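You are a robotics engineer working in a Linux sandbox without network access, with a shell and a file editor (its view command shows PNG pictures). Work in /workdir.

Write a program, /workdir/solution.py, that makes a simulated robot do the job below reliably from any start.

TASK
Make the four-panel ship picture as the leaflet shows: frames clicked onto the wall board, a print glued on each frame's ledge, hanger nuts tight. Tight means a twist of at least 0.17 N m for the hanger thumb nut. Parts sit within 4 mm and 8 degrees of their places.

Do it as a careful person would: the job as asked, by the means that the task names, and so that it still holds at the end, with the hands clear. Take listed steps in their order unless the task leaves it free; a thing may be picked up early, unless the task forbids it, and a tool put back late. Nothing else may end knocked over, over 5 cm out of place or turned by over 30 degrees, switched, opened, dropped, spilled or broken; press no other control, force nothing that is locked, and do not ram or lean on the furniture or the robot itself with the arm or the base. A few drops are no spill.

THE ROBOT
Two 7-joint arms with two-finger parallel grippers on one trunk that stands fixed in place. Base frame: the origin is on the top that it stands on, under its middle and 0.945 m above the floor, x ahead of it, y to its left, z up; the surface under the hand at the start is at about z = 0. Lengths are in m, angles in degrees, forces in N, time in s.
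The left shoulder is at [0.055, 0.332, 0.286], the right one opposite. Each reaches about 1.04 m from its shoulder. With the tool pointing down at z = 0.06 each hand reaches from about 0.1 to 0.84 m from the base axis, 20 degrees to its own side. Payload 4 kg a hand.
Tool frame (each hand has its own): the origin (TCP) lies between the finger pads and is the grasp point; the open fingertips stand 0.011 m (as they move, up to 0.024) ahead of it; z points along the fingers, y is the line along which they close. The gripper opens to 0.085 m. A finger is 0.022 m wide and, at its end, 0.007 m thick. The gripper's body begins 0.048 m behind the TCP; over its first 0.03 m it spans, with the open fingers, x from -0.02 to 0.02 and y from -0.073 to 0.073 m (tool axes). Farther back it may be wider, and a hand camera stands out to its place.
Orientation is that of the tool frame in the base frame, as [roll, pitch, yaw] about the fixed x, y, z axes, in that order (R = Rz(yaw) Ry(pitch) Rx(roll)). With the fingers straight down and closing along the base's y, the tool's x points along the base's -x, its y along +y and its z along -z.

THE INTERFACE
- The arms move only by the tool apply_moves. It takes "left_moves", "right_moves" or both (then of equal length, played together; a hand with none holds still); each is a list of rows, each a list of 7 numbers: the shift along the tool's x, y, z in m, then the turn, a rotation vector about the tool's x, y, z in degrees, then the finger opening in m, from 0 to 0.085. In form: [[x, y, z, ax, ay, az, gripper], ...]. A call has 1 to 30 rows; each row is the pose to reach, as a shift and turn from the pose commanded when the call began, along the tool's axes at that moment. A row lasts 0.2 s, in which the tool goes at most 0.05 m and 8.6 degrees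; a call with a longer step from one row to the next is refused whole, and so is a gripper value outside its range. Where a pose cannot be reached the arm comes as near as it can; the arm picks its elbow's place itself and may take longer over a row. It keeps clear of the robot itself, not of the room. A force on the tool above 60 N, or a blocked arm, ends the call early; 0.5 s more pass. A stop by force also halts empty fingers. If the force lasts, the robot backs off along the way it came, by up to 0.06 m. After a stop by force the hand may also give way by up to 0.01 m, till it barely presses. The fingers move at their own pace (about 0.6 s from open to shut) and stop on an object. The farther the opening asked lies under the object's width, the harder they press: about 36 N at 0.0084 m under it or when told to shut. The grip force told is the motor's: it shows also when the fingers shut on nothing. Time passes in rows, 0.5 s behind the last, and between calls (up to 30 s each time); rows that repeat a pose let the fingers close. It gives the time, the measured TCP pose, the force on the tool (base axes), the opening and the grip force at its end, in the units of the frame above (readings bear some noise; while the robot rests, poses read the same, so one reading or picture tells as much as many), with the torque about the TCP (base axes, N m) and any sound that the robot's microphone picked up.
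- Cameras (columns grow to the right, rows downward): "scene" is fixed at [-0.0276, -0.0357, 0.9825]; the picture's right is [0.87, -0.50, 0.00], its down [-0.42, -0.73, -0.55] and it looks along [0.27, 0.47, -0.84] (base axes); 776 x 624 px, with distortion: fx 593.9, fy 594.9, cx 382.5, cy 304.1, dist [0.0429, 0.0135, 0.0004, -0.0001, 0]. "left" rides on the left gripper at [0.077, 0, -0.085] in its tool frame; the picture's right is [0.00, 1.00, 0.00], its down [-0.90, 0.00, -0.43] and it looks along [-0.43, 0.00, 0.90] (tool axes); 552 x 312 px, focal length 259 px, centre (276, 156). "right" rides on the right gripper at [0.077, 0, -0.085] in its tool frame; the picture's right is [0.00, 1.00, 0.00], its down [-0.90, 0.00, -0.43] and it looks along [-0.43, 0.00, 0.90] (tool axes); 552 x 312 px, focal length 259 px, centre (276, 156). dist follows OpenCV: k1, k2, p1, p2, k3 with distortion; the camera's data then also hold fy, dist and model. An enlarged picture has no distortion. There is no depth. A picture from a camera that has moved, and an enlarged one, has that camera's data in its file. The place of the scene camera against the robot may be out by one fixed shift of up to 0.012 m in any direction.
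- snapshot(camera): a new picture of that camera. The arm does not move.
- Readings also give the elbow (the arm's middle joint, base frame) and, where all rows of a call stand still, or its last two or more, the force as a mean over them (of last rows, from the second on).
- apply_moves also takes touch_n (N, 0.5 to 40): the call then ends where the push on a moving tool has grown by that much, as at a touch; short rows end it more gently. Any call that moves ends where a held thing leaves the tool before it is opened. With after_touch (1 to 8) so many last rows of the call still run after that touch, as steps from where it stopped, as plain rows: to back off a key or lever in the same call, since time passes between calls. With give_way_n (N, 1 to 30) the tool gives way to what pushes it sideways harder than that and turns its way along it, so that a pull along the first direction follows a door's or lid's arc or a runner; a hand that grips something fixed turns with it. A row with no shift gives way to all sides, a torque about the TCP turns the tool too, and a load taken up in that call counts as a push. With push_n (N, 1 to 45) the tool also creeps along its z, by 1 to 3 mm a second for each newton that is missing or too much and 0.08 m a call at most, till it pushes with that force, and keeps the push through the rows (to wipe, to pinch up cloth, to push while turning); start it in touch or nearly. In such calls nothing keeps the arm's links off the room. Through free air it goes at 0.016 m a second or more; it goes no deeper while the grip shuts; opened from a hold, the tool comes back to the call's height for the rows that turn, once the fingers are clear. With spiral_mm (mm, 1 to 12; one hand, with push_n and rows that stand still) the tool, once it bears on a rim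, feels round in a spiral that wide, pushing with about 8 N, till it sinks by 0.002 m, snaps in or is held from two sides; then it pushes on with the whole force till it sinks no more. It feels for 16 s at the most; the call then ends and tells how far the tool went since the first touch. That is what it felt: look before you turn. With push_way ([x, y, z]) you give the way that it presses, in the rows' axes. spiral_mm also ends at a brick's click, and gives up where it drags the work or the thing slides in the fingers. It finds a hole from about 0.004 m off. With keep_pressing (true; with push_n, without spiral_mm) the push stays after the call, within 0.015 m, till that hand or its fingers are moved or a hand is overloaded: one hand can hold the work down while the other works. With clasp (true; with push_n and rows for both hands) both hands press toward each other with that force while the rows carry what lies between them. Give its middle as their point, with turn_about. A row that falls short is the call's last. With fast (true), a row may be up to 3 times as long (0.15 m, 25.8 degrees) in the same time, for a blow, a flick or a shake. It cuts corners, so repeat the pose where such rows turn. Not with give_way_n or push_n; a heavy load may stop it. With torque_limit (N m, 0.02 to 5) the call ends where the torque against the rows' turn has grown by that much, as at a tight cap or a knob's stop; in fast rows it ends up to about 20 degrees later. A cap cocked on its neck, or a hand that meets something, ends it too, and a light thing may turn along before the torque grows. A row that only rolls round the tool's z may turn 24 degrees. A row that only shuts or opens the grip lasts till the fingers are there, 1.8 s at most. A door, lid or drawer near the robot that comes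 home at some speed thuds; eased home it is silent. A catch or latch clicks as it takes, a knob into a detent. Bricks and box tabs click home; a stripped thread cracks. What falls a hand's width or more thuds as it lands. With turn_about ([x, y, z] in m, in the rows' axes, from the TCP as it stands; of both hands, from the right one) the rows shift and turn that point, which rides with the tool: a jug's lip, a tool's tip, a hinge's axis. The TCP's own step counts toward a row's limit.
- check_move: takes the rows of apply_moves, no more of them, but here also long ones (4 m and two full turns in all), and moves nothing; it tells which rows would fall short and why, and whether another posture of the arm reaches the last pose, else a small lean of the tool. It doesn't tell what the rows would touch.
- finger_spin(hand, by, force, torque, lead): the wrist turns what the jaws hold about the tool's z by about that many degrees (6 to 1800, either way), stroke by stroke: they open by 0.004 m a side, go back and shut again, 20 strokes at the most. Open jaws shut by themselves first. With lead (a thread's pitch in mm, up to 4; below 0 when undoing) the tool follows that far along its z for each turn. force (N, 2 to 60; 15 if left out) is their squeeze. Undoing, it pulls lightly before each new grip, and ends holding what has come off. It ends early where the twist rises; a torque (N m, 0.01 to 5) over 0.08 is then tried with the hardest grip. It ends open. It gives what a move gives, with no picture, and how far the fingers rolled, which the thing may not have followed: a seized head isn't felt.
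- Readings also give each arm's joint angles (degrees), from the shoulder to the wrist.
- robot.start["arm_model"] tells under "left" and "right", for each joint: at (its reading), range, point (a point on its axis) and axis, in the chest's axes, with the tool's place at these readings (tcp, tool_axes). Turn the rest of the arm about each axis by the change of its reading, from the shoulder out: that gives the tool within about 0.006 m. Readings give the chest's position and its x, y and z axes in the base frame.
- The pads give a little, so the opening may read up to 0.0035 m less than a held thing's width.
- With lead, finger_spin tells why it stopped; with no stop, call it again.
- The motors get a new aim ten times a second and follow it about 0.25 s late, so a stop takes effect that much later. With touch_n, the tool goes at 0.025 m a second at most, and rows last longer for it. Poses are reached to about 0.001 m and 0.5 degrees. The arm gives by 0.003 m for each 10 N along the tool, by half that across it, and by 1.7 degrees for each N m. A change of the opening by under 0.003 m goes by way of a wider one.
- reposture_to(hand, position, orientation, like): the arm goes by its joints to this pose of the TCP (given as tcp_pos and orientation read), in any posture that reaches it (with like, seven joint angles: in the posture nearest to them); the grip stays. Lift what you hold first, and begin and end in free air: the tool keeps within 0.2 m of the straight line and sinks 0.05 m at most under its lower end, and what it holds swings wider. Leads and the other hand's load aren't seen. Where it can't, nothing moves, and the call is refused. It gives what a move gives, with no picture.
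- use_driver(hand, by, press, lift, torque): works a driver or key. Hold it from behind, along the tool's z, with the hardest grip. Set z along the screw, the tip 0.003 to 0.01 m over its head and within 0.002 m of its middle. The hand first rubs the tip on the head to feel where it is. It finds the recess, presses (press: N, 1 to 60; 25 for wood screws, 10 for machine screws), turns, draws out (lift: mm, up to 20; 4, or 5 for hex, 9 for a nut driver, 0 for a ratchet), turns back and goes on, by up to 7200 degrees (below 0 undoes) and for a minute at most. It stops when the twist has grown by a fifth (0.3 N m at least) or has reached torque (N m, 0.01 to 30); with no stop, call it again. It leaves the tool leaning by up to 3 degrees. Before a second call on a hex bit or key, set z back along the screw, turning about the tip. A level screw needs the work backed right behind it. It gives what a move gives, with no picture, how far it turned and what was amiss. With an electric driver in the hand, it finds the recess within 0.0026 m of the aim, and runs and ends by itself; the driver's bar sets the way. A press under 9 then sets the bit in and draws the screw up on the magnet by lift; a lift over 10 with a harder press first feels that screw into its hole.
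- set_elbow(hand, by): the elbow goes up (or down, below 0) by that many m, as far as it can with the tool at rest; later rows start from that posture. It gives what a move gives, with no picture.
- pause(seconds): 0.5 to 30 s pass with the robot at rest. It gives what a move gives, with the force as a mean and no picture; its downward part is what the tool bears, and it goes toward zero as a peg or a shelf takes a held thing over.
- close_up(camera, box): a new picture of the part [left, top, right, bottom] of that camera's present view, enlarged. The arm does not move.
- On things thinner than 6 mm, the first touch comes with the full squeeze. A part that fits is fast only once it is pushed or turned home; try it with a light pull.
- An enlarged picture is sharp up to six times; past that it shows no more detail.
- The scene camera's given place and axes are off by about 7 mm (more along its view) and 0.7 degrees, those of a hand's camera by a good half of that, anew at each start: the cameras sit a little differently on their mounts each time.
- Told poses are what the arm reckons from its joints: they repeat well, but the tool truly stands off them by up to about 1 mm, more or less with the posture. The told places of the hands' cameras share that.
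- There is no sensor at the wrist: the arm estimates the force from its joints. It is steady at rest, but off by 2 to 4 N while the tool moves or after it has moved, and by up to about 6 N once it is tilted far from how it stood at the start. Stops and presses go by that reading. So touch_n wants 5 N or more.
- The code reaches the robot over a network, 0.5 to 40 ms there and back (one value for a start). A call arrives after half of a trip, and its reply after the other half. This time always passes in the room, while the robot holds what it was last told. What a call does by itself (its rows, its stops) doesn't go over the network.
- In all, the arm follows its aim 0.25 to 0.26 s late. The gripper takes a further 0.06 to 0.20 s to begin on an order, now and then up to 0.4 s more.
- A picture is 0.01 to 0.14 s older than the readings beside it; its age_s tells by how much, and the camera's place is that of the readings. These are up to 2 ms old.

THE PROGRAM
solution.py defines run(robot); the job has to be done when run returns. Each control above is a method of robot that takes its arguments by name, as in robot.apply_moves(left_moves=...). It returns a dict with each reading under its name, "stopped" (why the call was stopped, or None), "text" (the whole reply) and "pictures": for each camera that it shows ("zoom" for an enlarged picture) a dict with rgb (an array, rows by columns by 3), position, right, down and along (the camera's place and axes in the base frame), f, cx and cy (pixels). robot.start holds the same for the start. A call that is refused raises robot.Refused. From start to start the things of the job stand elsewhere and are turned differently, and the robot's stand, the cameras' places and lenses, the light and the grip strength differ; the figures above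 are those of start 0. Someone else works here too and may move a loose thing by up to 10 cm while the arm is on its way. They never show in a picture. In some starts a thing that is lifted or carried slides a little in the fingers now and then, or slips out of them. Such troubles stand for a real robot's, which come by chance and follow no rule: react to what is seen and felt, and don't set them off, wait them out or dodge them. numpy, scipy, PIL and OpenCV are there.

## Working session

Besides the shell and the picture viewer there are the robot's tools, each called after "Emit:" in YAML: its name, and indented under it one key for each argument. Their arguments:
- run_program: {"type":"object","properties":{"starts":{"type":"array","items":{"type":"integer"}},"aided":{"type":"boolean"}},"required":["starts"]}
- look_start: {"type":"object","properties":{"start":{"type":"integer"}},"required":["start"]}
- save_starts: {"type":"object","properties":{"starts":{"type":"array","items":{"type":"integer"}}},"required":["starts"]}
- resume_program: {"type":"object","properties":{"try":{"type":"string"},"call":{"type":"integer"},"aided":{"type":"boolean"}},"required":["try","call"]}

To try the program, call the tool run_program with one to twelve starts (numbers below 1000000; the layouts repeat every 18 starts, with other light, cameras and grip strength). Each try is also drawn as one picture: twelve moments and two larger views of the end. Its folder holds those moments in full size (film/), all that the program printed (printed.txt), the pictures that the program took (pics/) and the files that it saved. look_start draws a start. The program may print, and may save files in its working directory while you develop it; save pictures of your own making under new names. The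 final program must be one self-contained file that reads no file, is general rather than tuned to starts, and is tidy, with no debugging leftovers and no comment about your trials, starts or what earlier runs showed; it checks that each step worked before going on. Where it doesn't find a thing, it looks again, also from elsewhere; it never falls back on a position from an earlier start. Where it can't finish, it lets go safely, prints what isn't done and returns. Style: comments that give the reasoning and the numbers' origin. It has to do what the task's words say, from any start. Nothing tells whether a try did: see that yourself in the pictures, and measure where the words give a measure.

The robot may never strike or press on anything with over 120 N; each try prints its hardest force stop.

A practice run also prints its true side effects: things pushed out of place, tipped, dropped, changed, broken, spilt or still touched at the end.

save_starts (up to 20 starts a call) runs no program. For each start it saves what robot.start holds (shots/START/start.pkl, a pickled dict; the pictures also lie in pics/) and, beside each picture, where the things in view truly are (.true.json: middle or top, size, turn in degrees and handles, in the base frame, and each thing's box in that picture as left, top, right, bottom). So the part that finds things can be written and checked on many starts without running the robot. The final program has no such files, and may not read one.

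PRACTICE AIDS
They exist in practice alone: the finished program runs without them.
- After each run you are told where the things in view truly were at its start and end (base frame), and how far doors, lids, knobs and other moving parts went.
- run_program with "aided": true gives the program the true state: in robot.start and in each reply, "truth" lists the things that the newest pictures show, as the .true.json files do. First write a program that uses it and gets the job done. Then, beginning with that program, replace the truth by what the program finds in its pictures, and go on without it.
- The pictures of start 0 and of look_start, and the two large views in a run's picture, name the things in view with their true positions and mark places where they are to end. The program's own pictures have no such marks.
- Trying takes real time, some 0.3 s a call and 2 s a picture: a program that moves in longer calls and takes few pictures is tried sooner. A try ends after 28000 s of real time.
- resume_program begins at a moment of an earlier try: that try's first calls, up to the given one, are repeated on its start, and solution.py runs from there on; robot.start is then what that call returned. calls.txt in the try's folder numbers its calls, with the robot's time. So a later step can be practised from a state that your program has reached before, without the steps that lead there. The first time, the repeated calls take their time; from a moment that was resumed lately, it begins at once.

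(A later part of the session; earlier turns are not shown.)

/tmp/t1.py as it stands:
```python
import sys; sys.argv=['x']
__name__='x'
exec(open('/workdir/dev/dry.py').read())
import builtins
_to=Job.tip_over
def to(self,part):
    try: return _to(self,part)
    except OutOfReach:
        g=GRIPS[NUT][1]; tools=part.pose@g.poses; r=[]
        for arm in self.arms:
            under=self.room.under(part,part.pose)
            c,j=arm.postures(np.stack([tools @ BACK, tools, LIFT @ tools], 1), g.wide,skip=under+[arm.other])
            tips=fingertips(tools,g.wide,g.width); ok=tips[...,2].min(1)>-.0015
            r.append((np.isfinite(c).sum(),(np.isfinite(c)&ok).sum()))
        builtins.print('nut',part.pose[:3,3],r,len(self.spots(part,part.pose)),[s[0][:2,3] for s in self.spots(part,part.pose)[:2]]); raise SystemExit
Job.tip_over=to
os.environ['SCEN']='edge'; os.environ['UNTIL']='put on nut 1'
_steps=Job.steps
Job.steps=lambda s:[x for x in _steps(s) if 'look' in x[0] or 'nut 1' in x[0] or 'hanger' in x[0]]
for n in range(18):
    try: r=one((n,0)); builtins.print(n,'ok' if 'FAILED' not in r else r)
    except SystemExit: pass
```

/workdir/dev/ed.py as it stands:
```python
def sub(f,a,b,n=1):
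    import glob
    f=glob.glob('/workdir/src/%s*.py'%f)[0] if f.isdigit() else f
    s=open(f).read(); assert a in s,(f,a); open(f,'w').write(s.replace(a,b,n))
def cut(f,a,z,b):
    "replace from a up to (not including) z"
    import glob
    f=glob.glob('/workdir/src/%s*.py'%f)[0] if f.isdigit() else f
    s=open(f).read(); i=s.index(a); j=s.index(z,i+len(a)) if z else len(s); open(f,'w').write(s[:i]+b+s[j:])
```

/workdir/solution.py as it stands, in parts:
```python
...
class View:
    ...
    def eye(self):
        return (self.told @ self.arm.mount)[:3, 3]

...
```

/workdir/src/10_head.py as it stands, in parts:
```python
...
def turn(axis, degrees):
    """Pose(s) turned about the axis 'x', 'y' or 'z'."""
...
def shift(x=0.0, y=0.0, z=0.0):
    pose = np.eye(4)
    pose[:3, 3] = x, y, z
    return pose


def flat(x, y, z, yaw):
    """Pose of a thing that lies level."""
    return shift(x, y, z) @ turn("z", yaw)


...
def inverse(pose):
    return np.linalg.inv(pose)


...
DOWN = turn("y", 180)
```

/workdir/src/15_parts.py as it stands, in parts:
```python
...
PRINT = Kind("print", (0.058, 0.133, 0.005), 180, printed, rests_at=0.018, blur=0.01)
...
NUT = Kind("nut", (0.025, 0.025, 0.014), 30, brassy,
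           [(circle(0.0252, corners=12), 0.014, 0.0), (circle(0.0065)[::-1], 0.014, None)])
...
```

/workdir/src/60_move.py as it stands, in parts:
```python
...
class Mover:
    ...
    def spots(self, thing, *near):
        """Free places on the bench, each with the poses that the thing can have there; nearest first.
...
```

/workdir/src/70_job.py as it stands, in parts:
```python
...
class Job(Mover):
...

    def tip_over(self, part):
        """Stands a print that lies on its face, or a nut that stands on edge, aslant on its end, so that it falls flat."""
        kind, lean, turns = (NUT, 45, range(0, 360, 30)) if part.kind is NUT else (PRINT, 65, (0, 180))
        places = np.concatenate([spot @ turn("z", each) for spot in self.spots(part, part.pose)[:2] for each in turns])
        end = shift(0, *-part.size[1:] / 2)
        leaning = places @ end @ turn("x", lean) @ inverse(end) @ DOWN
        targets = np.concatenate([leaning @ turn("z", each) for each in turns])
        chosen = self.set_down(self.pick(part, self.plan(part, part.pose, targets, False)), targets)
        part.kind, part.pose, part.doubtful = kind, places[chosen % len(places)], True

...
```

```bash
cd /workdir && export OMP_NUM_THREADS=1 && python3 - <<'E'
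import sys; sys.path.insert(0,'dev')
from ed import *
cut('70','    def tip_over(self, part):','        chosen = self.set_down','''    def tip_over(self, part):
        """Stands a print that lies on its face, or a nut that is on edge, aslant on its end; from there it falls flat."""
        kind, lean, turns = (NUT, 45, range(0, 360, 30)) if part.kind is NUT else (PRINT, 65, (0, 180))
        sides = (np.eye(4), DOWN) if kind is NUT else (DOWN,)  # a nut goes on either way up
        places = np.concatenate([spot @ turn("z", each) for spot in self.spots(part, part.pose)[:2] for each in turns])
        end = shift(0, *-part.size[1:] / 2)
        leaning = places @ end @ turn("x", lean) @ inverse(end)
        targets = np.concatenate([leaning @ side @ turn("z", each) for side in sides for each in turns])
''')
E
time python3 /tmp/t1.py; cat src/50_scout.py
```

```text
0 ok
1 ok
2 ok
3 ok
4 ok
5 ok
6 ok
nut [0.281  0.249  0.0125] [(np.int64(0), np.int64(0)), (np.int64(3), np.int64(1))] 7 [array([0.14 , 0.606]), array([0.16 , 0.686])]
8 ok
9 ok
10 ok
11 ok
nut [ 0.052  -0.252   0.0125] [(np.int64(0), np.int64(0)), (np.int64(0), np.int64(0))] 9 [array([ 0.32 , -0.309]), array([ 0.36 , -0.149])]
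13 ok
14 ok
15 ok
16 ok
17 ok


# ---------------------------------------------------------------- finding things

SIGHT = shift(0.077, 0, -0.085) @ turn("y", -15.5)  # a line of sight that passes well over the fingertips
SUPPORTS = np.array([0, 0.01, 0.014, 0.018, 0.036])  # bench, hanger rest, board, print rest, frames on the board
SURE = 0.55  # share of its edges by which a thing counts as seen; wrong fits stay under a half
CLEAR = 0.7  # the same for the board, whose long edges also fit when it is shifted
# A thing that has fallen may lean on another, and a nut may stand on edge. A fit makes up for 8 degrees or so.
TILTS = {FRAME: (10, 22), PRINT: (10, 22), HANGER: (18, 36), NUT: (20, 40, 65, 90),
         PRINT_BACK: (10, 22), BOTTLE: (15, 30)}
CAP = 0.031  # from the bottle's middle to that of its cap
PRINTS = ["rock print", "bow print", "stern print", "wave print"]  # the leaflet's row, studs on top


class Scout:
    """Keeps the room's picture of the bench true, by the hand cameras."""

    def __init__(self, room):
        self.room = room
        self.middle = 0.0  # of the job, along the bench
        self.sheet = []  # the leaflet, once it is seen: it hides things and shows pictures of others
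        self.extent = []  # where the job's things were first seen
        self.lost = []  # things that were looked for in vain
        self.tints = {arm: [] for arm in room.arms}

    def look(self, point, distance, arms=None, bearings=None, lean=0, shun=()):
        """Takes a camera to see the point from about that far, but not from the places to shun.

        Gives its arm and bearing.
        """
        bearings = range(0, 360, 30) if bearings is None else bearings
        choices = list(itertools.product((distance, 0.7 * distance + 0.11), bearings, range(-30, 31, 15)))
        sights = np.array([shift(*point) @ turn("z", b) @ turn("y", t) @ shift(z=d) for d, b, t in choices])
        line = point + np.linspace(0.3, 1, 8)[:, None, None] * (sights[:, :3, 3] - point)
        tall = [t for t in self.room.things if gap(t.pose, shift(*point)) < 0.02]
        hidden = (self.room.distance(line, tall) < 0.005).any(0) & (self.room.leaflet is not None)
        extra = [5 * (d != distance) + 0.4 * abs(t - lean) for d, _, t in choices] + 30 * hidden
        for place in shun:
            extra += 25 * (np.cos(np.radians(22)) * norm(sights[:, :3, 3] - point) * norm(place - point)
                           < (sights[:, :3, 3] - point) @ (place - point)) * (norm(place - point) < 1.5 * distance)
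        options = []
        for arm in arms or [arm for arm in self.room.arms if arm.held is None]:
            cost, joints = arm.postures((sights @ DOWN @ inverse(SIGHT))[:, None], arm.opening, skip=[arm.other])
            cost += extra + arm.other.cost_of_parking
            options.append((cost.min(), arm, joints[cost.argmin()], choices[cost.argmin()][1]))
        cost, arm, joints, bearing = min(options, key=lambda option: option[0])
        if not np.isfinite(cost):
            raise Trouble("no camera gets a view of (%.2f, %.2f)" % (point[0], point[1]))
        arm.other.park()
        arm.travel(joints)
        return arm, bearing

    def overview(self, x, y, arms=None, bearings=(90, 270)):
        """A wide view in a list, or none if the place is out of reach. Its long side runs across the bench."""
        try:
            arm, _ = self.look(np.array([x, y, 0]), 0.5, arms, bearings)
        except Trouble:
            return []
        view = arm.picture()
        self.tints[arm].append(view.bench_colour())
        arm.tint = np.median(self.tints[arm], 0)
        return [view]

    def sweep(self, x, offsets):
        return [view for offset in offsets for view in self.overview(x, self.middle + offset)]

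    def find(self, kind, views, masks, count):
        """The things of a kind that the views show most clearly, none of them in or behind the masks."""
        seen, found = [], []
        for view in views:
            for contrast, pose in view.candidates(kind, masks + self.sheet)[:count + 2]:
                _, pose, share, _ = view.locate(Thing(kind, pose), pose, 0.004, SLIDING)
                if contrast * share > 0.3:
                    seen.append((contrast * share, view, pose))
        for _, view, pose in sorted(seen, key=lambda s: -s[0]):
            same = [t for t in found if to_box(pose[:3, 3], t.pose, 1.6 * t.size) <= 0]
            if not same:
                found.append(Thing(kind, pose))
                found[-1].identify(view)
            elif gap(same[0].pose, pose) < 0.01:
                same[0].identify(view)
        return found[:count]

    def find_leaflet(self, views, board):
        """The leaflet stands behind the board. Its foot gives the distance, its sides the rest."""
        strips = [(contrast, pose) for view in views for contrast, pose in view.candidates(LEAFLET_FOOT, [board])
                  if 0.05 < pose[0, 3] - board.pose[0, 3] < 0.3 and abs(pose[1, 3] - board.pose[1, 3]) < 0.15
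                  and abs(wrap(yaw_of(pose), 180)) < 15]
        if not strips:
            return
        pose = max(strips, key=lambda strip: strip[0])[1]
        foot = flat(*pose[:3, 3] * [1, 1, 0], wrap(yaw_of(pose), 180))
        foot = foot @ shift(-0.015, carry(inverse(foot), board.pose[:3, 3])[1])
        # Few views show both sides, so all are added up: in 3 mm steps along the sheet, how much of an edge runs up it.
        along, up = np.meshgrid(np.arange(-110, 111) * 0.003, np.linspace(-0.14, 0.14, 29))
        points = carry(foot @ LEAN, np.dstack([up, along, 0 * up]))
        shown = np.array([view.shows(points) for view in views])
        bright = np.log([view.colours(points)[2] for view in views])
        # The sheet is whiter than what shows beside it.
        rise = (np.tanh(np.gradient(bright, axis=2) / 0.05) * shown).sum((0, 1)) / (shown.sum((0, 1)) + 10)
        rise = ndimage.gaussian_filter1d(rise, 1)
        foot = foot @ shift(0, along[0, 70 + (rise[:-140] - rise[140:]).argmax()])
        self.room.leaflet, self.sheet = foot, [Thing(LEAFLET, foot @ LEAN)]

    def take_stock(self, views):
        """Lists all things anew, the large ones first: the smaller are not looked for in these."""
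        things = self.find(BOARD, views, [], 1)
        if not things:
            raise Trouble("the wall board is not to be seen")
        self.find_leaflet(views, things[0])
        for kind, count in ((PRINT, 4), (FRAME, 4), (BOTTLE, 1), (HANGER, 2), (NUT, 2)):
            things += self.find(kind, views, things, count)
        things += [Thing(PRINT_REST, t.pose @ shift(z=-0.0165)) for t in things if t.kind is PRINT]
        things += self.find(HANGER_REST, views, [t for t in things if t.kind is not HANGER], 1)
        self.room.things = things

    def calibrate(self, arm):
        """Finds how the camera truly sits, from views of the large things from near and far, all round."""
        large = [t for t in self.room.things if t.kind in (BOARD, PRINT, FRAME)]
        target = min(large, key=lambda t: norm(t.pose[:3, 3] - arm.chain.foot) - 0.25 * (t.kind is BOARD))
        views, used = self.overview(*target.pose[:2, 3], [arm], None), []
        for distance, lean in ((0.3, -15), (0.2, 0), (0.26, 15), (0.2, -15)):
            fresh = [b for b in range(0, 360, 30) if all(abs(wrap(b - u)) > 50 for u in used)]
            try:
                used.append(self.look(target.pose[:3, 3], distance, [arm], fresh, lean)[1])
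                views.append(arm.picture())
            except Trouble:
                continue
        self.fit_mount(arm, views, large)
        return views[:1]

    @staticmethod
    def fit_mount(arm, views, large):
        """Unknown are the mount, off by some 5 mm and half a degree, and the things, which lie level."""
        for reach in (0.016, 0.006, 0.003):
            groups = []
            for thing in large:
                enough = 150 if thing.kind is not PRINT else 70  # points: half of its edges
                shown = [v for v in views if len(v.edges(thing.kind, thing.pose, ())[0]) > enough]
                fits = [v.match(thing.kind, thing.pose, reach) for v in shown]
                matches = [fit.matches[0] for fit in fits if fit.share > 0.65 and gap(fit.pose, thing.pose) < 1.5 * reach]
                if len(matches) > 2:
                    groups.append((thing, matches))
            if not groups:
                raise Trouble("the %s camera could not be calibrated" % arm.side)
            spread = np.array([[0.005] * 3 + [0.28] * 3] + [[0.01, 0.01, 0.0007, 0.1, 0.1, 5]] * len(groups))

            def errors(steps):
                mount, *moves = (nudge(step) for step in steps.reshape(-1, 6) * spread)
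                return np.concatenate([steps] + [match.errors(thing.pose @ move, mount)
                                                 for (thing, matches), move in zip(groups, moves) for match in matches])

            steps = least_squares(errors, np.zeros(spread.size), loss="soft_l1", ftol=1e-4).x.reshape(-1, 6) * spread
            arm.mount = nudge(steps[0])
            for (thing, _), step in zip(groups, steps[1:]):
                thing.pose = thing.pose @ nudge(step * (SLIDING > 0))

    def survey(self, scene):
        """Looks the bench over. The scene camera is aimed at the job, which tells where to begin."""
        self.middle = (scene["position"] - scene["along"] * scene["position"][2] / scene["along"][2])[1]
        views = []
        for offset in (0, -0.3, 0.3):
            views += self.overview(0.27, self.middle + offset)
            boards = self.find(BOARD, views, [], 1)
            if boards:
                self.middle = boards[0].pose[1, 3]
                break
        # The arms go no lower till the bottle is known: it alone stands high enough to be knocked.
        for x, offsets in ((0.27, (0.22, 0.44, -0.22, -0.44)), (0.38, (-0.33, 0, 0.33)), (0.16, (0.33, 0, -0.33))):
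            views += self.sweep(x, offsets)
            self.take_stock(views)
            if any(thing.kind is BOTTLE for thing in self.room.things):
                break
        for arm in sorted(self.room.arms, key=lambda arm: -np.abs(arm.joints - arm.home).max()):
            views += self.calibrate(arm)
        self.take_stock(views)
        self.extent = [thing.pose for thing in self.room.things]

    @staticmethod
    def settle(thing, matches, pose):
        """A thing that seems nearly level and at the height of a support lies on it; sight is less exact.

        It is good to 3 mm in height, but glare can double that: the support that the thing had is preferred.
        """
        off = np.abs(SUPPORTS - max(pose[2, 3] - thing.size[2] / 2, 0)) - 0.003 * (np.abs(SUPPORTS - thing.foot) < 0.001)
        if off.min() < 0.003 and tilt_of(pose) < (3.5 if thing.kind.radius > 0.05 else 6 if len(matches) > 1 else 9):
            return adjust(matches, flat(*pose[:2, 3], SUPPORTS[off.argmin()] + thing.size[2] / 2, yaw_of(pose)), SLIDING)
        return pose

    def close_view(self, thing, shun):
        arm, _ = self.look(thing.pose[:3, 3], max(0.2, 1.9 * thing.kind.radius), shun=shun)
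        return arm.picture(thing.kind, thing.pose)

    def fit(self, thing, view, pose, reach, freedom):
        """A Fit in one view; it is worth the less if other things hide more than half of the edges there."""
        fit = view.locate(thing, pose, reach, freedom, self.room.over(thing, pose))
        shown = sum(len(match.points) for match in fit.matches)
        part = min(2 * shown / max(len(view.edges(thing.kind, fit.pose, ())[0]), 1), 1)
        return fit._replace(share=fit.share * part, merit=fit.merit * part)

    @staticmethod
    def stances(thing, view, tilts, supports):
        """Poses that the thing may have where the view shows it, tilted any way, its lowest corner on a support."""
        middle, kind = thing.pose[:3, 3], thing.kind
        lies = shift(*-middle) @ (thing.pose if kind is BOTTLE else level(thing.pose))
        for tilt, support, half_turn in itertools.product(tilts, supports, (0, 180) if kind is HANGER else (0,)):
            for bearing in range(0, 360, 45) if tilt else (0,):
                pose = turn("z", bearing) @ turn("x", tilt) @ turn("z", half_turn - bearing) @ lies
                rise = support - carry(pose, kind.points)[:, 2].min() - middle[2]
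                yield shift(*middle + (view.eye - middle) * rise / (view.eye - middle)[2]) @ pose

    def cross_check(self, thing, views, pose):
        """The Fit in two views at once, where a wrong height or tilt cannot hold."""
        for reach, freedom in ((0.008, LOOSE), (0.002, LOOSE), (0.001, RESTING / 5)):
            fits = [self.fit(thing, view, pose, reach, freedom) for view in views]
            matches = [match for fit in fits for match in fit.matches]
            pose = adjust(matches, pose, LOOSE)
        return Fit(matches, pose, min(fit.share for fit in fits), sum(fit.merit for fit in fits))

    def inspect(self, thing):
        """Whether a close look finds the thing near its last place, however it lies; takes its pose if so.

        Unless it clearly lies level at the height that it had, it takes a second look from aside.
        """
        try:
            view = self.close_view(thing, thing.eyes[-2:] if thing.doubtful else ())
            thing.eyes.append(view.eye)
            level_on = [thing.foot] if thing.traceable else [thing.foot, *SUPPORTS[np.abs(SUPPORTS - thing.foot) > 0.003]]
            fits = [self.fit(thing, view, pose, 0.01, RESTING) for pose in self.stances(thing, view, [0], level_on)]
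            fit = best_of(fits)
            if fit.share > 0.35 and not thing.traceable and (fit.share < CLEAR or abs(fit.pose - thing.pose)[2, 3] > 0.002):
                if fit.share < 0.85 and thing.kind in TILTS:
                    leaning = self.stances(Thing(thing.kind, fit.pose), view, TILTS[thing.kind], (0.004, 0.022))
                    fits += [self.fit(thing, view, pose, 0.008, LOOSE) for pose in leaning]
                views = [view, self.close_view(Thing(thing.kind, fit.pose), [view.eye])]
                fits.sort(key=lambda fit: -fit.merit)
                fit = best_of(self.cross_check(thing, views, fit.pose) for fit in fits[:5] if fit.matches)
        except Trouble:
            return False
        if fit.share < SURE or not -0.005 < fit.pose[2, 3] - thing.kind.rise(fit.pose) < 0.06:
            return False
        thing.pose, thing.doubtful = self.settle(thing, fit.matches, fit.pose), False
        thing.identify(view, 3)
        thing.learn(view)
        return True

    @staticmethod
    def bottle_at(view, pose):
        """Fit of the bottle whose cap shows where it would at that pose: it may stand, or lie any way round."""
        sight = carry(pose, [0, 0, CAP]) - view.eye
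        cap = view.eye + sight * (0.035 - view.eye[2]) / sight[2]  # between lying on the bench and on the frames
        lying = shift(*cap) @ turn("z", range(0, 360, 10)) @ turn("y", 90) @ shift(z=-CAP)
        return best_of(view.locate(Thing(BOTTLE, each), each, 0.01) for each in [pose, *lying])

    def hints(self, view, thing, others):
        """(kind, pose) wherever the view may show the thing.

        It may have come to lie on other things, so only those that look like it are left out.
        """
        kind = PRINT if thing.kind is PRINT_BACK else thing.kind
        colour = printed if kind is BOTTLE else kind.colour
        poses = [pose for _, pose in view.candidates(kind, [t for t in others if t.kind.colour is colour] + self.sheet)]
        if kind is BOTTLE:
            poses = [fit.pose for fit in (self.bottle_at(view, pose) for pose in poses[:3]) if fit.share > 0.4]
        hints = [(kind, pose) for pose in poses[:3]]
        # A print's back is as brown as the board and the rests; it is told where a good part of it juts out.
        for _, pose in view.candidates(PRINT_BACK, self.sheet) if kind is PRINT else ():
            outline = carry(pose, PRINT.points)
            out = np.min([to_box(outline, t.pose, t.size * [1, 1, 10]) for t in others if t.kind.colour is wooden], 0)
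            if gap(pose, thing.pose) < 0.25 and (out > 0.015).mean() > 0.25:
                hints.append((PRINT_BACK, pose))
        return hints

    def seek(self, thing):
        """Makes sure of a thing's place; one that is not there is looked for nearby, then all over.

        Tells whether it was found. If not, it keeps its last pose and counts as lost.
        """
        self.lost = [t for t in self.lost if t is not thing]
        others = [t for t in self.room.things if t is not thing]
        self.room.things, last, tried = others + [thing], (thing.kind, thing.pose), []
        if self.inspect(thing):
            return True
        places = [(*thing.pose[:2, 3], bearings) for bearings in (None, (0, 180))]
        places += sorted(((x, self.middle + y, (90, 270)) for x in (0.36, 0.17) for y in np.linspace(-0.55, 0.55, 6)),
                         key=lambda place: gap(shift(*place[:2]), thing.pose))
        for x, y, bearings in places:
            for view in self.overview(x, y, None, bearings):
                for kind, pose in self.hints(view, thing, others):
                    if sum(gap(pose, each) < 0.015 for each in tried) < 2:
                        tried.append(pose)
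                        thing.kind, thing.pose = kind, pose
                        if self.inspect(thing):
                            return True
                        thing.kind, thing.pose = last
        self.room.things = others
        self.lost.append(thing)
        return False
real	0m58.037s
user	0m56.230s
sys	0m1.433s
```

```bash
cd /workdir && export OMP_NUM_THREADS=1 && cat src/15_parts.py && cat src/40_vision.py
```

```text
# ---------------------------------------------------------------- the parts

def rectangle(width, length, x=0.0, y=0.0):
    return np.array([[-1, -1], [1, -1], [1, 1], [-1, 1]]) * [width / 2, length / 2] + [x, y]


def circle(diameter, x=0.0, y=0.0, corners=20):
    angle = np.linspace(0, 2 * np.pi, corners, endpoint=False)
    return np.c_[np.cos(angle), np.sin(angle)] * diameter / 2 + [x, y]


def ramp(value, low, high):
    return np.clip((value - low) / (high - low), 0, 1)


class Kind:
    """A sort of thing: its box, its edges and its colour.

    loops are (corners, top, foot), heights over the underside; the first is the outline, the others
    are of another colour; steps are loops within one colour. A hole's corners run clockwise. foot is
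    None where only the top edge shows. colour rates pixels by (red - green) and (green - blue), both as parts of the brightness,
    and by the brightness; the bench is (0, 0, 1). The thing looks the same every period degrees.
    """

    def __init__(self, name, size, period=180, colour=None, loops=(), steps=(), rests_at=0.0,
                 faintest=0.02, blur=0.0003):
        self.name, self.size, self.period, self.colour = name, np.array(size), period, colour
        self.loops = loops or [(rectangle(*size[:2]), size[2], 0.0)]
        self.rests_at = rests_at  # height of its underside as it is laid out
        self.faintest = faintest  # the least contrast that counts as an edge
        self.blur = blur  # the most that a search may blur it: close edges bear little, grain and pictures need much
        self.radius = norm(self.size[:2]) / 2
        samples = []  # points on the edges; the edge's direction; the way to the side face's other edge
        for corners, top, foot in [*self.loops, *steps]:
            for a, b in zip(corners, np.roll(corners, -1, 0)):
                along = np.r_[b - a, 0] / norm(b - a)
                count = int(norm(b - a) / np.clip(self.radius / 20, 0.0015, 0.005)) + 1
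                for part in (np.arange(count) + 1) / (count + 1):
                    for z, other in [(top, top)] if foot is None else [(top, foot), (foot, top)]:
                        samples.append([[*(a + part * (b - a)), z - size[2] / 2], along, UP * (other - z)])
        self.points, self.tangents, self.sides = np.swapaxes(samples, 0, 1)

    def rise(self, pose):
        """How high its middle is over what it lies on; the measure that stands most nearly upright counts."""
        return self.size[np.abs(pose[2, :3]).argmax()] / 2

    def edges(self, eye, focal):
        """Points, directions and worth of the edges seen from eye. The two of a thin side face run together."""
        sight = eye - self.points
        facing = (np.cross(self.tangents, UP) * sight).sum(1) / norm(sight)
        side = facing * norm(self.sides) * focal / norm(sight)  # its width in pixels
        seen = (side > 0.6) | (self.sides[:, 2] <= 0)
        return self.points[seen], self.tangents[seen], np.where((side > 0.6) & (side < 2.5), 0.25, 1)[seen]


class Round(Kind):
    """A thing of upright round pieces, each given by its y and the (radius, height) of its corners."""

    def __init__(self, name, size, pieces, colour=None, loops=()):
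        super().__init__(name, size, 1, colour, loops, blur=0.01)
        angle = np.radians(np.arange(0, 360, 10))
        outward = np.c_[np.cos(angle), np.sin(angle), 0 * angle]
        self.skins = []  # grids of points and their normals
        for y, piece in pieces:
            piece, rings = np.array(piece) - [0, size[2] / 2], []
            slopes = np.r_[-np.pi / 2, -np.arctan2(*np.diff(piece, axis=0).T), np.pi / 2]
            for i, corner in enumerate(piece):
                rings += [(*corner, slope) for slope in np.linspace(slopes[i], slopes[i + 1], 4)]
                if i + 1 < len(piece):
                    count = int(norm(piece[i + 1] - corner) / 0.002)
                    rings += [(*p, slopes[i + 1]) for p in np.linspace(corner, piece[i + 1], count + 2)[1:-1]]
            radius, z, slope = np.array(rings).T[:, :, None, None]
            self.skins.append((radius * outward + z * UP + [0, y, 0], np.cos(slope) * outward + np.sin(slope) * UP))

    def edges(self, eye, focal):
        """Its outline is where the skin turns away from the eye."""
        points, tangents = [], []
        for skin, normals in self.skins:
            facing = (normals * (eye - skin)).sum(-1)
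            turns = (facing * np.roll(facing, 1, 1) < 0) | (facing * np.vstack([facing[:1], facing[:-1]]) < 0)
            points.append(skin[turns])
            tangents.append(np.cross(normals[turns], eye - skin[turns]))
        points, tangents = np.vstack(points), np.vstack(tangents)
        sight = points + np.arange(0.005, 0.1, 0.005)[:, None, None] * (eye - points) / norm(eye - points)[:, None]
        inside = (norm(sight[..., :2]) < self.size[0] / 2 - 0.002) & (np.abs(sight[..., 2] + 0.023) < 0.037)
        seen = ~inside.any(0)  # the body hides what lies behind it
        return points[seen], tangents[seen] / norm(tangents[seen])[:, None], np.ones(seen.sum())


def wooden(red, yellow, bright):
    return ramp(red + yellow, 0.1, 0.26)


def brassy(red, yellow, bright):
    return ramp(yellow, 0.22, 0.45)


def printed(red, yellow, bright):
    """The prints are blue all over, but for the red ship."""
    return np.maximum(ramp(-yellow, 0.03, 0.13), ramp(red - yellow, 0.1, 0.3))


# All sizes are measured on the parts; a frame's outline lies under a chamfer of 1.5 mm.
# The board's x runs along its row of frames, its y to the edge
# with the studs; each frame clicks over two clips.
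SLOTS = (np.arange(4) - 1.5) * 0.089
SLOT_Y = -0.018
CLIPS = list(itertools.product(SLOTS, (SLOT_Y - 0.0505, SLOT_Y + 0.0505)))
STUDS = (-0.12, 0.12)
STUD_Y = 0.0905
BOARD = Kind("board", (0.37, 0.2, 0.014), 360, wooden,
             [(rectangle(0.37, 0.2), 0.014, 0.0)] + [(rectangle(0.0443, 0.0183, *at), 0.0197, 0.014) for at in CLIPS],
             faintest=0.035, blur=0.01)  # its grain has faint edges everywhere
FRAME = Kind("frame", (0.073, 0.148, 0.022), 180, lambda red, yellow, bright: ramp(-red - yellow, 0.06, 0.24),
             [(rectangle(0.073, 0.148), 0.0205, 0.0), (rectangle(0.045, 0.12)[::-1], 0.017, 0.0)],
             [(rectangle(0.061, 0.136)[::-1], 0.022, 0.017)])
PRINT = Kind("print", (0.058, 0.133, 0.005), 180, printed, rests_at=0.018, blur=0.01)
PRINT_BACK = Kind("print", PRINT.size, 180, wooden, rests_at=0.01, blur=0.01)  # one that has fallen on its face
HANGER = Kind("hanger", (0.022, 0.052, 0.004), 360, brassy, [(rectangle(0.0214, 0.0514), 0.004, 0.0)] + [
    (circle(d + 0.0002, 0, y)[::-1], 0.004, 0.0) for d, y in ((0.009, 0.017), (0.0075, -0.004), (0.0056, -0.018))])
NUT = Kind("nut", (0.025, 0.025, 0.014), 30, brassy,
           [(circle(0.0252, corners=12), 0.014, 0.0), (circle(0.0065)[::-1], 0.014, None)])
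BOTTLE = Round("glue bottle", (0.038, 0.038, 0.125),
               [(0, [(0.0165, 0), (0.019, 0.003), (0.019, 0.072), (0.0165, 0.079), (0.011, 0.085)]),
                (0, [(0.0099, 0.0857), (0.0099, 0.0955), (0.0041, 0.1), (0.0015, 0.126)])],
               lambda red, yellow, bright: ramp(-yellow, 0.15, 0.33),  # it is found by its violet cap
               [(circle(0.019), 0.095, None), (circle(0.038), 0.075, 0.0)])
STUD = Round("stud", (0.006, 0.032, 0.016),  # with the pin beside it
             [(0, [(0.003, 0), (0.003, 0.0148), (0.0018, 0.016)]),
              (-0.014, [(0.002, 0), (0.002, 0.003), (0.0012, 0.0038)])])
HANGER_REST = Kind("hanger rest", (0.024, 0.15, 0.01), 180, wooden, blur=0.01)
PRINT_REST = Kind("print rest", (0.082, 0.157, 0.008), 180, wooden)  # the share of its base under one print
LEAFLET = Kind("leaflet", (0.3, 0.42, 0.002), blur=0.01)
LEAFLET_FOOT = Kind("leaflet", (0.03, 0.42, 0.006), 180,  # the white strip along its lower edge
                    lambda red, yellow, bright: ramp(-red - yellow, 0.02, 0.09) * ramp(bright, 0.6, 0.9))
LEAN = turn("y", -62) @ shift(0.15)  # from the middle of the leaflet's foot to that of its sheet


class Thing:
    """Something on the bench; its pose is that of the middle of its box."""

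    def __init__(self, kind, pose, name=None):
        self.kind, self.pose, self.size, self.name = kind, pose, kind.size, name or kind.name
        self.doubtful = kind in (HANGER, PRINT)  # needs a close look; from afar their ends look alike
        self.eyes = []  # where it was looked at from: a look that is repeated is taken from elsewhere
        self.motifs = Counter()  # of a print: how many views showed which
        self.marks = []  # of a print: points of its picture, and their looks, from each close view

    def identify(self, view, votes=1):
        """Names a print after what most views of it have shown, and turns its pose to have y to the sky."""
        if self.kind is PRINT and not self.marks:
            motif, self.pose = view.motif(self.pose)
            self.motifs[motif] += votes
            self.name = self.motifs.most_common(1)[0][0]

    def learn(self, view):
        if self.kind is PRINT and len(self.marks) < 3:
            self.marks.append(view.marks(self.pose))

    @property
    def traceable(self):
        return self.kind is PRINT and bool(self.marks)

    @property
    def foot(self):
        return self.pose[2, 3] - self.kind.rise(self.pose)

    @property
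    def top(self):
        return self.pose[2, 3] + self.kind.rise(self.pose)


# ---------------------------------------------------------------- reading pictures

def nudge(step):
    """Pose of a shift and a rotation vector, six numbers."""
    return pose_of(step[:3], cv2.Rodrigues(np.radians(step[3:]))[0])


def level_axes(pose):
    """A thing's own axes as rows, the most upright one last."""
    return np.roll(np.eye(3), np.abs(pose[2, :3]).argmax() + 1, 1)


# How far a fit may be expected to change a pose: shifts along and turns about those axes.
SLIDING = np.array([0.01, 0.01, 0, 0, 0, 10])
RESTING = np.array([0.01, 0.01, 0.001, 2, 2, 10])  # the camera's own error is allowed for
LOOSE = np.array([0.01, 0.01, 0.01, 10, 10, 10])


def finger_boxes(tool, opening):
    """Boxes (pose, size) round the pads and their links, with 3 mm to spare."""
    half, tip = opening / 2, tip_ahead(opening)
    return [(tool @ shift(0, side * y, z), size) for side in (1, -1) for y, z, size in (
        (half + 0.005, tip - 0.025, (0.028, 0.015, 0.056)), (half + 0.022, tip - 0.065, (0.04, 0.055, 0.06)))]


class Match:
    """Points on a thing's edges, and the lines in one picture that they were found on."""

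    def __init__(self, view, points, weights, pixels, across, scale):
        self.view, self.points, self.weights, self.pixels, self.across = view, points, weights, pixels, across
        self.scale = scale  # pixels a metre

    def misses(self, pose, mount=None):
        return ((self.view.pixels(carry(pose, self.points), mount) - self.pixels) * self.across).sum(1)

    def errors(self, pose, mount=None):
        """Weighted misses, less what is let off.

        The arm's own error shifts a whole picture by some 0.3 mm, and by as much a thing seems to swell or
        shrink, as the light picks out the one or the other edge of its chamfers.
        """
        errors = self.misses(pose, mount) * self.weights
        slopes = np.c_[self.across, np.ones(len(errors))] * self.weights[:, None] * 0.0003 * self.scale
        slip = np.linalg.solve(slopes.T @ slopes + np.eye(3), slopes.T @ errors)
        return np.r_[errors - slopes @ slip, slip]


# share is that of the thing's edges that were found at the pose; merit also weighs how strong they are.
Fit = namedtuple("Fit", "matches pose share merit", defaults=([], None, 0.0, 0.0))


def best_of(fits):
    return max(fits, key=lambda fit: fit.merit, default=Fit())


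def adjust(matches, pose, freedom):
    """The pose near the given one that fits the matches best."""
    def errors(step):
        moved = pose @ nudge(step * freedom)
        return np.concatenate([step] + [m.errors(moved) for m in matches])

    return pose @ nudge(least_squares(errors, np.zeros(6), method="lm").x * freedom)


class View:
    """A picture of a hand camera."""

    def __init__(self, picture, arm):
        self.rgb = picture["rgb"].astype(np.float32)
        axes = Rotation.from_matrix(np.column_stack([picture[k] for k in ("right", "down", "along")]))
        self.told = pose_of(picture["position"], axes.as_matrix())
        self.focal, self.centre = picture["f"], np.array([picture["cx"], picture["cy"]]) - 0.5
        self.arm, self.tool = arm, self.told @ inverse(CAMERA)
        self.fingers = finger_boxes(self.tool, arm.opening)
        self.load = [] if arm.held is None else [(self.tool @ arm.held.pose, arm.held.size + 0.006)]

    @property
    def eye(self):
        return (self.told @ self.arm.mount)[:3, 3]

    def pixels(self, points, mount=None):
        seen = carry(inverse(self.told @ (self.arm.mount if mount is None else mount)), points)
        return self.centre + self.focal * seen[..., :2] / np.maximum(seen[..., 2:], 1e-3)

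    def sample(self, image, pixels):
        pixels = pixels.astype(np.float32)
        return cv2.remap(image, pixels[..., 0], pixels[..., 1], cv2.INTER_LINEAR, borderMode=cv2.BORDER_REPLICATE)

    def shows(self, points, things=()):
        """Whether points are in the picture, and hidden neither by the hand nor by the things."""
        pixels = self.pixels(points)
        shown = ((pixels > 2) & (pixels < np.array(self.rgb.shape[1::-1]) - 3)).all(-1)
        for pose, size in self.fingers + self.load + [(t.pose, t.size - 0.001) for t in things]:
            eye = carry(inverse(pose), self.eye)
            way = carry(inverse(pose), points) - eye + 1e-9
            a, b = ((side * np.array(size) / 2 - eye) / way for side in (-1, 1))
            shown &= np.maximum(np.minimum(a, b).max(-1), 0) > np.minimum(np.maximum(a, b).min(-1), 1)
        return shown

    def colours(self, points):
        """Red - green, green - blue and brightness at points, all against the bench's colour."""
        rgb = (self.sample(self.rgb, self.pixels(points)) + 4) / self.arm.tint
        bright = rgb.mean(-1)
        return (rgb[..., 0] - rgb[..., 1]) / bright, (rgb[..., 1] - rgb[..., 2]) / bright, bright

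    def plan(self, z, step, things=()):
        """A level grid of points over the bench, and which of them show something else than the things."""
        x, y = np.meshgrid(np.arange(-0.08, 0.66, step), self.eye[1] + np.arange(-0.4, 0.4, step))
        points = np.dstack([x, y, np.full(x.shape, z)])
        return points, self.shows(self.eye + (points - self.eye) * self.eye[2] / (self.eye[2] - z), things)

    def bench_colour(self):
        """The commonest hue at the bench's height is the bench's own."""
        points, shown = self.plan(0, 0.008)
        rgb = self.sample(self.rgb, self.pixels(points))[shown] + 4
        hue = np.diff(np.log(rgb))
        count = (norm(hue[:, None] - hue[None, ::11]) < 0.03).sum(0)
        return np.median(rgb[norm(hue - hue[::11][count.argmax()]) < 0.04], 0)

    def candidates(self, kind, things):
        """(contrast, pose) wherever a patch of the kind's shape and colour stands out, best first."""
        step = np.clip(kind.radius / 20, 0.0016, 0.005)
        points, shown = self.plan(kind.rests_at + kind.loops[0][1], step, things)
        rating = kind.colour(*self.colours(points))
        rating = np.where(shown, rating, np.median(rating[shown])).astype(np.float32)
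        half = int((kind.radius + 0.012) / step) + 1
        rating = cv2.copyMakeBorder(rating, *[half] * 4, cv2.BORDER_CONSTANT, value=float(np.median(rating)))
        yaws = np.arange(0, kind.period, np.clip(np.degrees(1.2 * step / kind.radius), 1.5, 15))
        contrast = []
        for yaw in yaws:
            patch, around = np.zeros((2, 2 * half + 1, 2 * half + 1), np.uint8)
            for i, (corners, _, _) in sorted(enumerate(kind.loops), key=lambda l: -np.ptp(l[1][0])):
                outline = np.int32((corners @ turn("z", yaw)[:2, :2].T / step + half) * 16)
                cv2.fillPoly(patch, [outline], int(i == 0), shift=4)
            around = cv2.dilate(patch, np.ones((3, 3)), iterations=int(0.008 / step) + 1) - patch
            contrast.append(cv2.matchTemplate(rating, np.float32(patch / patch.sum() - around / around.sum()), cv2.TM_CCORR))
        best = np.max(contrast, 0)
        peaks = np.argwhere((best == ndimage.maximum_filter(best, int(kind.size[:2].min() / step))) & (best > 0.3))
        return sorted(((best[i, j], flat(*points[i, j, :2], kind.rests_at + kind.size[2] / 2,
                                         yaws[np.argmax([c[i, j] for c in contrast])]))
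                       for i, j in peaks), key=lambda c: -c[0])

    def edges(self, kind, pose, things):
        """Points, directions and worth of the thing's edges that show, in its own frame."""
        edges = kind.edges(carry(inverse(pose), self.eye), self.focal)
        shown = self.shows(carry(pose, edges[0]), things)
        return [each[shown] for each in edges]

    def profiles(self, kind, pose, reach, things):
        """Samples across the thing's visible edges, as far as reach to each side.

        Gives the edge points as a Match, the offsets in pixels and the contrast at each of them.
        """
        points, tangents, worth = self.edges(kind, pose, things)
        if len(points) < 12:
            raise Trouble("the %s is not in sight" % kind.name)
        pixels = self.pixels(carry(pose, points))
        along = self.pixels(carry(pose, points + 1e-4 * tangents)) - pixels
        across = along[:, ::-1] * [1, -1] / norm(along)[:, None]
        scale = self.focal / np.median(norm(carry(pose, points) - self.eye))
        step = max(reach * scale / 15, 0.25)
        blur = max(min(step, kind.blur * scale), 0.8)
        fine = int(np.ceil(step / blur))  # samples a step; the strongest around a step stands for it
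        offsets = np.arange(-15 * fine, 15 * fine + 1) * step / fine
        colours = self.sample(cv2.GaussianBlur(self.rgb, (0, 0), blur),
                              pixels[:, None] + offsets[:, None] * across[:, None])
        colours = ndimage.gaussian_filter1d(colours, 0.5 / step, axis=1, mode="nearest") if step < 1 else colours
        contrast = norm(np.gradient(colours, step / fine / blur, axis=1)) / (colours.mean((1, 2))[:, None] + 40)
        contrast = ndimage.maximum_filter1d(contrast, int(1.5 * fine) | 1, axis=1)
        return Match(self, points, worth, pixels, across, scale), offsets[::fine], contrast[:, ::fine]

    def search(self, kind, pose, reach, freedom, things, plane, rivals):
        """Tries all shifts and turns within reach, which does not get caught on single wrong edges.

        It runs along the first two rows of plane, in the thing's frame, and about the third; or else in the
        level and in depth. Gives the best pose, and up to so many rivals: a frame's rim and ledge also fit
        fairly well on one another.
        """
        sight, deep = carry(inverse(pose), self.eye), plane is None and freedom[:3].min() > RESTING[2]
        axes = level_axes(pose) if plane is None else plane
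        steps = np.c_[np.vstack([axes[:2], 0 * UP, 3 * sight / norm(sight)]),
                      np.outer([0, 0, np.degrees(1 / kind.radius), 0], axes[2])] * (freedom > 0) * reach / 9
        grid = np.array(list(itertools.product(range(-9, 10), range(-9, 10), range(-5, 6),
                                               range(-3, 4) if deep else [0])), np.float32)
        match, offsets, contrast = self.profiles(kind, pose, 1.5 * reach, things)
        few = np.arange(0, len(contrast), len(contrast) // 150 + 1)
        slopes = np.float32([match.misses(pose @ nudge(s))[few] for s in steps] / (offsets[1] - offsets[0]))
        index = np.clip(np.rint(grid @ slopes).astype(np.int32) + 15, 0, 30)
        score = np.tanh(contrast / 0.08)[few, index] @ np.sqrt(match.weights[few]) * (1 - 0.002 * norm(grid))
        poses, enough = [], 0.88 * score.max()
        while len(poses) < rivals + 1 and score.max() >= enough:
            best = grid[score.argmax()]
            poses.append(pose @ nudge(best @ steps))
            score[norm((grid - best)[:, :2] @ steps[:2, :3]) < max(0.003, reach / 3)] = -1
        if reach / 3 < max(0.001, 1.5 / match.scale):
            return poses
        return [self.search(kind, pose, reach / 3, freedom, things, plane, 0)[0] for pose in poses]

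    def refine(self, kind, pose, freedom, things):
        """Each point goes to the clearest edge close by, and outliers count less and less."""
        for reach in (0.004, 0.002, 0.001, 0.0005):
            match, offsets, contrast = self.profiles(kind, pose, reach, things)
            left, middle, right = contrast[:, :-2], contrast[:, 1:-1], contrast[:, 2:]
            clear = np.tanh(middle / 0.07) * (middle > left) * (middle >= right)
            near = 1 / (1 + (4 * offsets[1:-1] / offsets[-1]) ** 2)
            at = np.arange(len(clear)), (clear * near).argmax(1)
            bend = np.minimum(left - 2 * middle + right, -1e-9)[at]
            found = offsets[1:-1][at[1]] + (offsets[1] - offsets[0]) * np.clip((left - right)[at] / bend / 2, -1, 1)
            match.pixels = match.pixels + found[:, None] * match.across
            # Neighbouring points err together: a picture counts as 30 of them, each good to half a pixel.
            worth = match.weights
            match.weights = worth * clear[at] * near[at[1]] * 2 * np.sqrt(30 / max(worth.sum(), 60))
            pose = adjust([match], pose, freedom)
        good = (np.abs(match.misses(pose)) < offsets[-1] / 3) & (clear[at] > 0) & (middle[at] > kind.faintest)
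        # Short edges tell as much as long ones: a point counts the less, the more others run the same way.
        worth = worth / ((match.across @ match.across.T) ** 2 @ worth + 0.05 * worth.sum())
        return Fit([match], pose, *np.average([good, good * np.tanh(middle[at] / 0.15)], 1, worth))

    def match(self, kind, pose, reach, freedom=LOOSE, things=(), plane=None):
        """The Fit of a thing's edges, within reach of where the pose has them."""
        freedom = (freedom.reshape(2, 3) @ level_axes(pose)).ravel()
        freedom[5] *= kind is not BOTTLE  # its turn does not show
        guesses = self.search(kind, pose, reach, freedom, things, plane, 2 * (kind.blur < 0.001))
        return best_of(self.refine(kind, guess, freedom, things) for guess in guesses)

    @cached_property
    def features(self):
        """Pixels that can be told again in other pictures, and their looks."""
        grey = cv2.cvtColor(np.uint8(255 * (self.rgb / 255) ** 0.6), cv2.COLOR_RGB2GRAY)  # the prints are dark
        keys, looks = cv2.SIFT_create(contrastThreshold=0.015, enable_precise_upscale=True).detectAndCompute(grey, None)
        return np.reshape([key.pt for key in keys], (-1, 2)), looks if keys else np.zeros((0, 128), np.float32)

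    def marks(self, pose):
        """The features on the print that lies there, as points in its own frame, and their looks."""
        pixels, looks = self.features
        camera = inverse(pose) @ self.told @ self.arm.mount
        rays = np.c_[pixels - self.centre, np.full(len(pixels), self.focal)] @ camera[:3, :3].T
        points = camera[:3, 3] + rays * (PRINT.size[2] / 2 - camera[2, 3]) / rays[:, 2:]
        on_it = (np.abs(points[:, :2]) < PRINT.size[:2] / 2 - 0.003).all(1) & self.shows(carry(pose, points))
        return points[on_it], looks[on_it]

    def trace(self, marks):
        """Finds a print by the marks of its picture, however it lies. Gives the match and the pose."""
        pixels, looks = self.features
        pairs = [(points[best.queryIdx], pixels[best.trainIdx])
                 for points, known in marks if len(points) and len(pixels) > 1
                 for best, second in cv2.BFMatcher().knnMatch(known, looks, 2) if best.distance < 0.8 * second.distance]
        if len(pairs) < 10:
            raise Trouble("the print's picture does not show")
        points, pixels = (np.array(each) for each in zip(*pairs))
        mapping, agree = cv2.findHomography(points[:, :2], pixels, cv2.RANSAC, 2.5, maxIters=10000)
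        agree = [] if mapping is None else agree.ravel() > 0
        points, pixels = points[agree], pixels[agree]
        if len(np.unique(np.rint(pixels / 4), axis=0)) < 8:
            raise Trouble("too little of the print's picture shows")
        _, axis, place = cv2.solvePnP(points, (pixels - self.centre) / self.focal, np.eye(3), None, flags=cv2.SOLVEPNP_SQPNP)
        pose = self.told @ self.arm.mount @ pose_of(place.ravel(), cv2.Rodrigues(axis)[0])
        # A point is as good as two edges that cross; like these, all of them count as 30.
        match = Match(self, points.repeat(2, 0), np.full(2 * len(points), np.sqrt(30 / max(len(points), 30))),
                      pixels.repeat(2, 0), np.tile(np.eye(2), (len(points), 1)), self.focal / norm(place.ravel()))
        if np.abs(match.misses(pose)).mean() > 1.5:
            raise Trouble("the print's marks do not agree")
        return match, pose

    def locate(self, thing, pose, reach, freedom=LOOSE, things=(), plane=None):
        """Like match, but a print whose picture is known is found by that, and what is out of sight fits nothing."""
        try:
            if not thing.traceable:
                return self.match(thing.kind, pose, reach, freedom, things, plane)
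            marks, pose = self.trace(thing.marks)
            matches = [marks] + self.match(thing.kind, pose, 0.001, LOOSE / 10, things).matches
            return Fit(matches, adjust(matches, pose, LOOSE), 1.0, 1.0)
        except Trouble:
            return Fit(pose=pose)

    def motif(self, pose):
        """Which print lies there, and its pose with y to the sky, which is smoother and darker than the sea."""
        x, y = np.meshgrid(np.linspace(-0.025, 0.025, 13), np.linspace(-0.06, 0.06, 30))
        red, yellow, bright = self.colours(carry(pose, np.dstack([x, y, np.full(x.shape, 0.0025)])))
        red, blue = red * bright, -yellow * bright  # glare adds white, which leaves these as they are
        surf = np.abs(np.diff(bright, 2, axis=0)) * bright[1:-1]
        if surf[:10].mean() < surf[-10:].mean():
            pose, blue = pose @ turn("z", 180), blue[::-1]
        # The ship covers 34 % of the stern print and 12 % of the bow print. The middle of the wave print
        # is as blue as its sky, that of the rock print a third as blue.
        sky = np.median(blue[19:])
        ship, grey = (red > 0.3 * sky).mean(), np.median(blue[10:17]) < 0.7 * sky
        return ("stern" if ship > 0.22 else "bow" if ship > 0.05 else "rock" if grey else "wave") + " print", pose

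    def dabs(self, pose):
        """How many white dabs show on the long ledges of the frame that lies there."""
        x, y = np.meshgrid((-0.0265, 0.0265), np.arange(-0.066, 0.066, 0.001))
        points = carry(pose, np.dstack([x, y, np.full(x.shape, 0.008)]))
        bright = self.colours(points)[2]
        white = (bright - ndimage.grey_opening(bright, (16, 1)) > 0.25) & self.shows(points)
        return ndimage.label(ndimage.binary_opening(white, np.ones((4, 1))), [[0, 1, 0]] * 3)[1]
```

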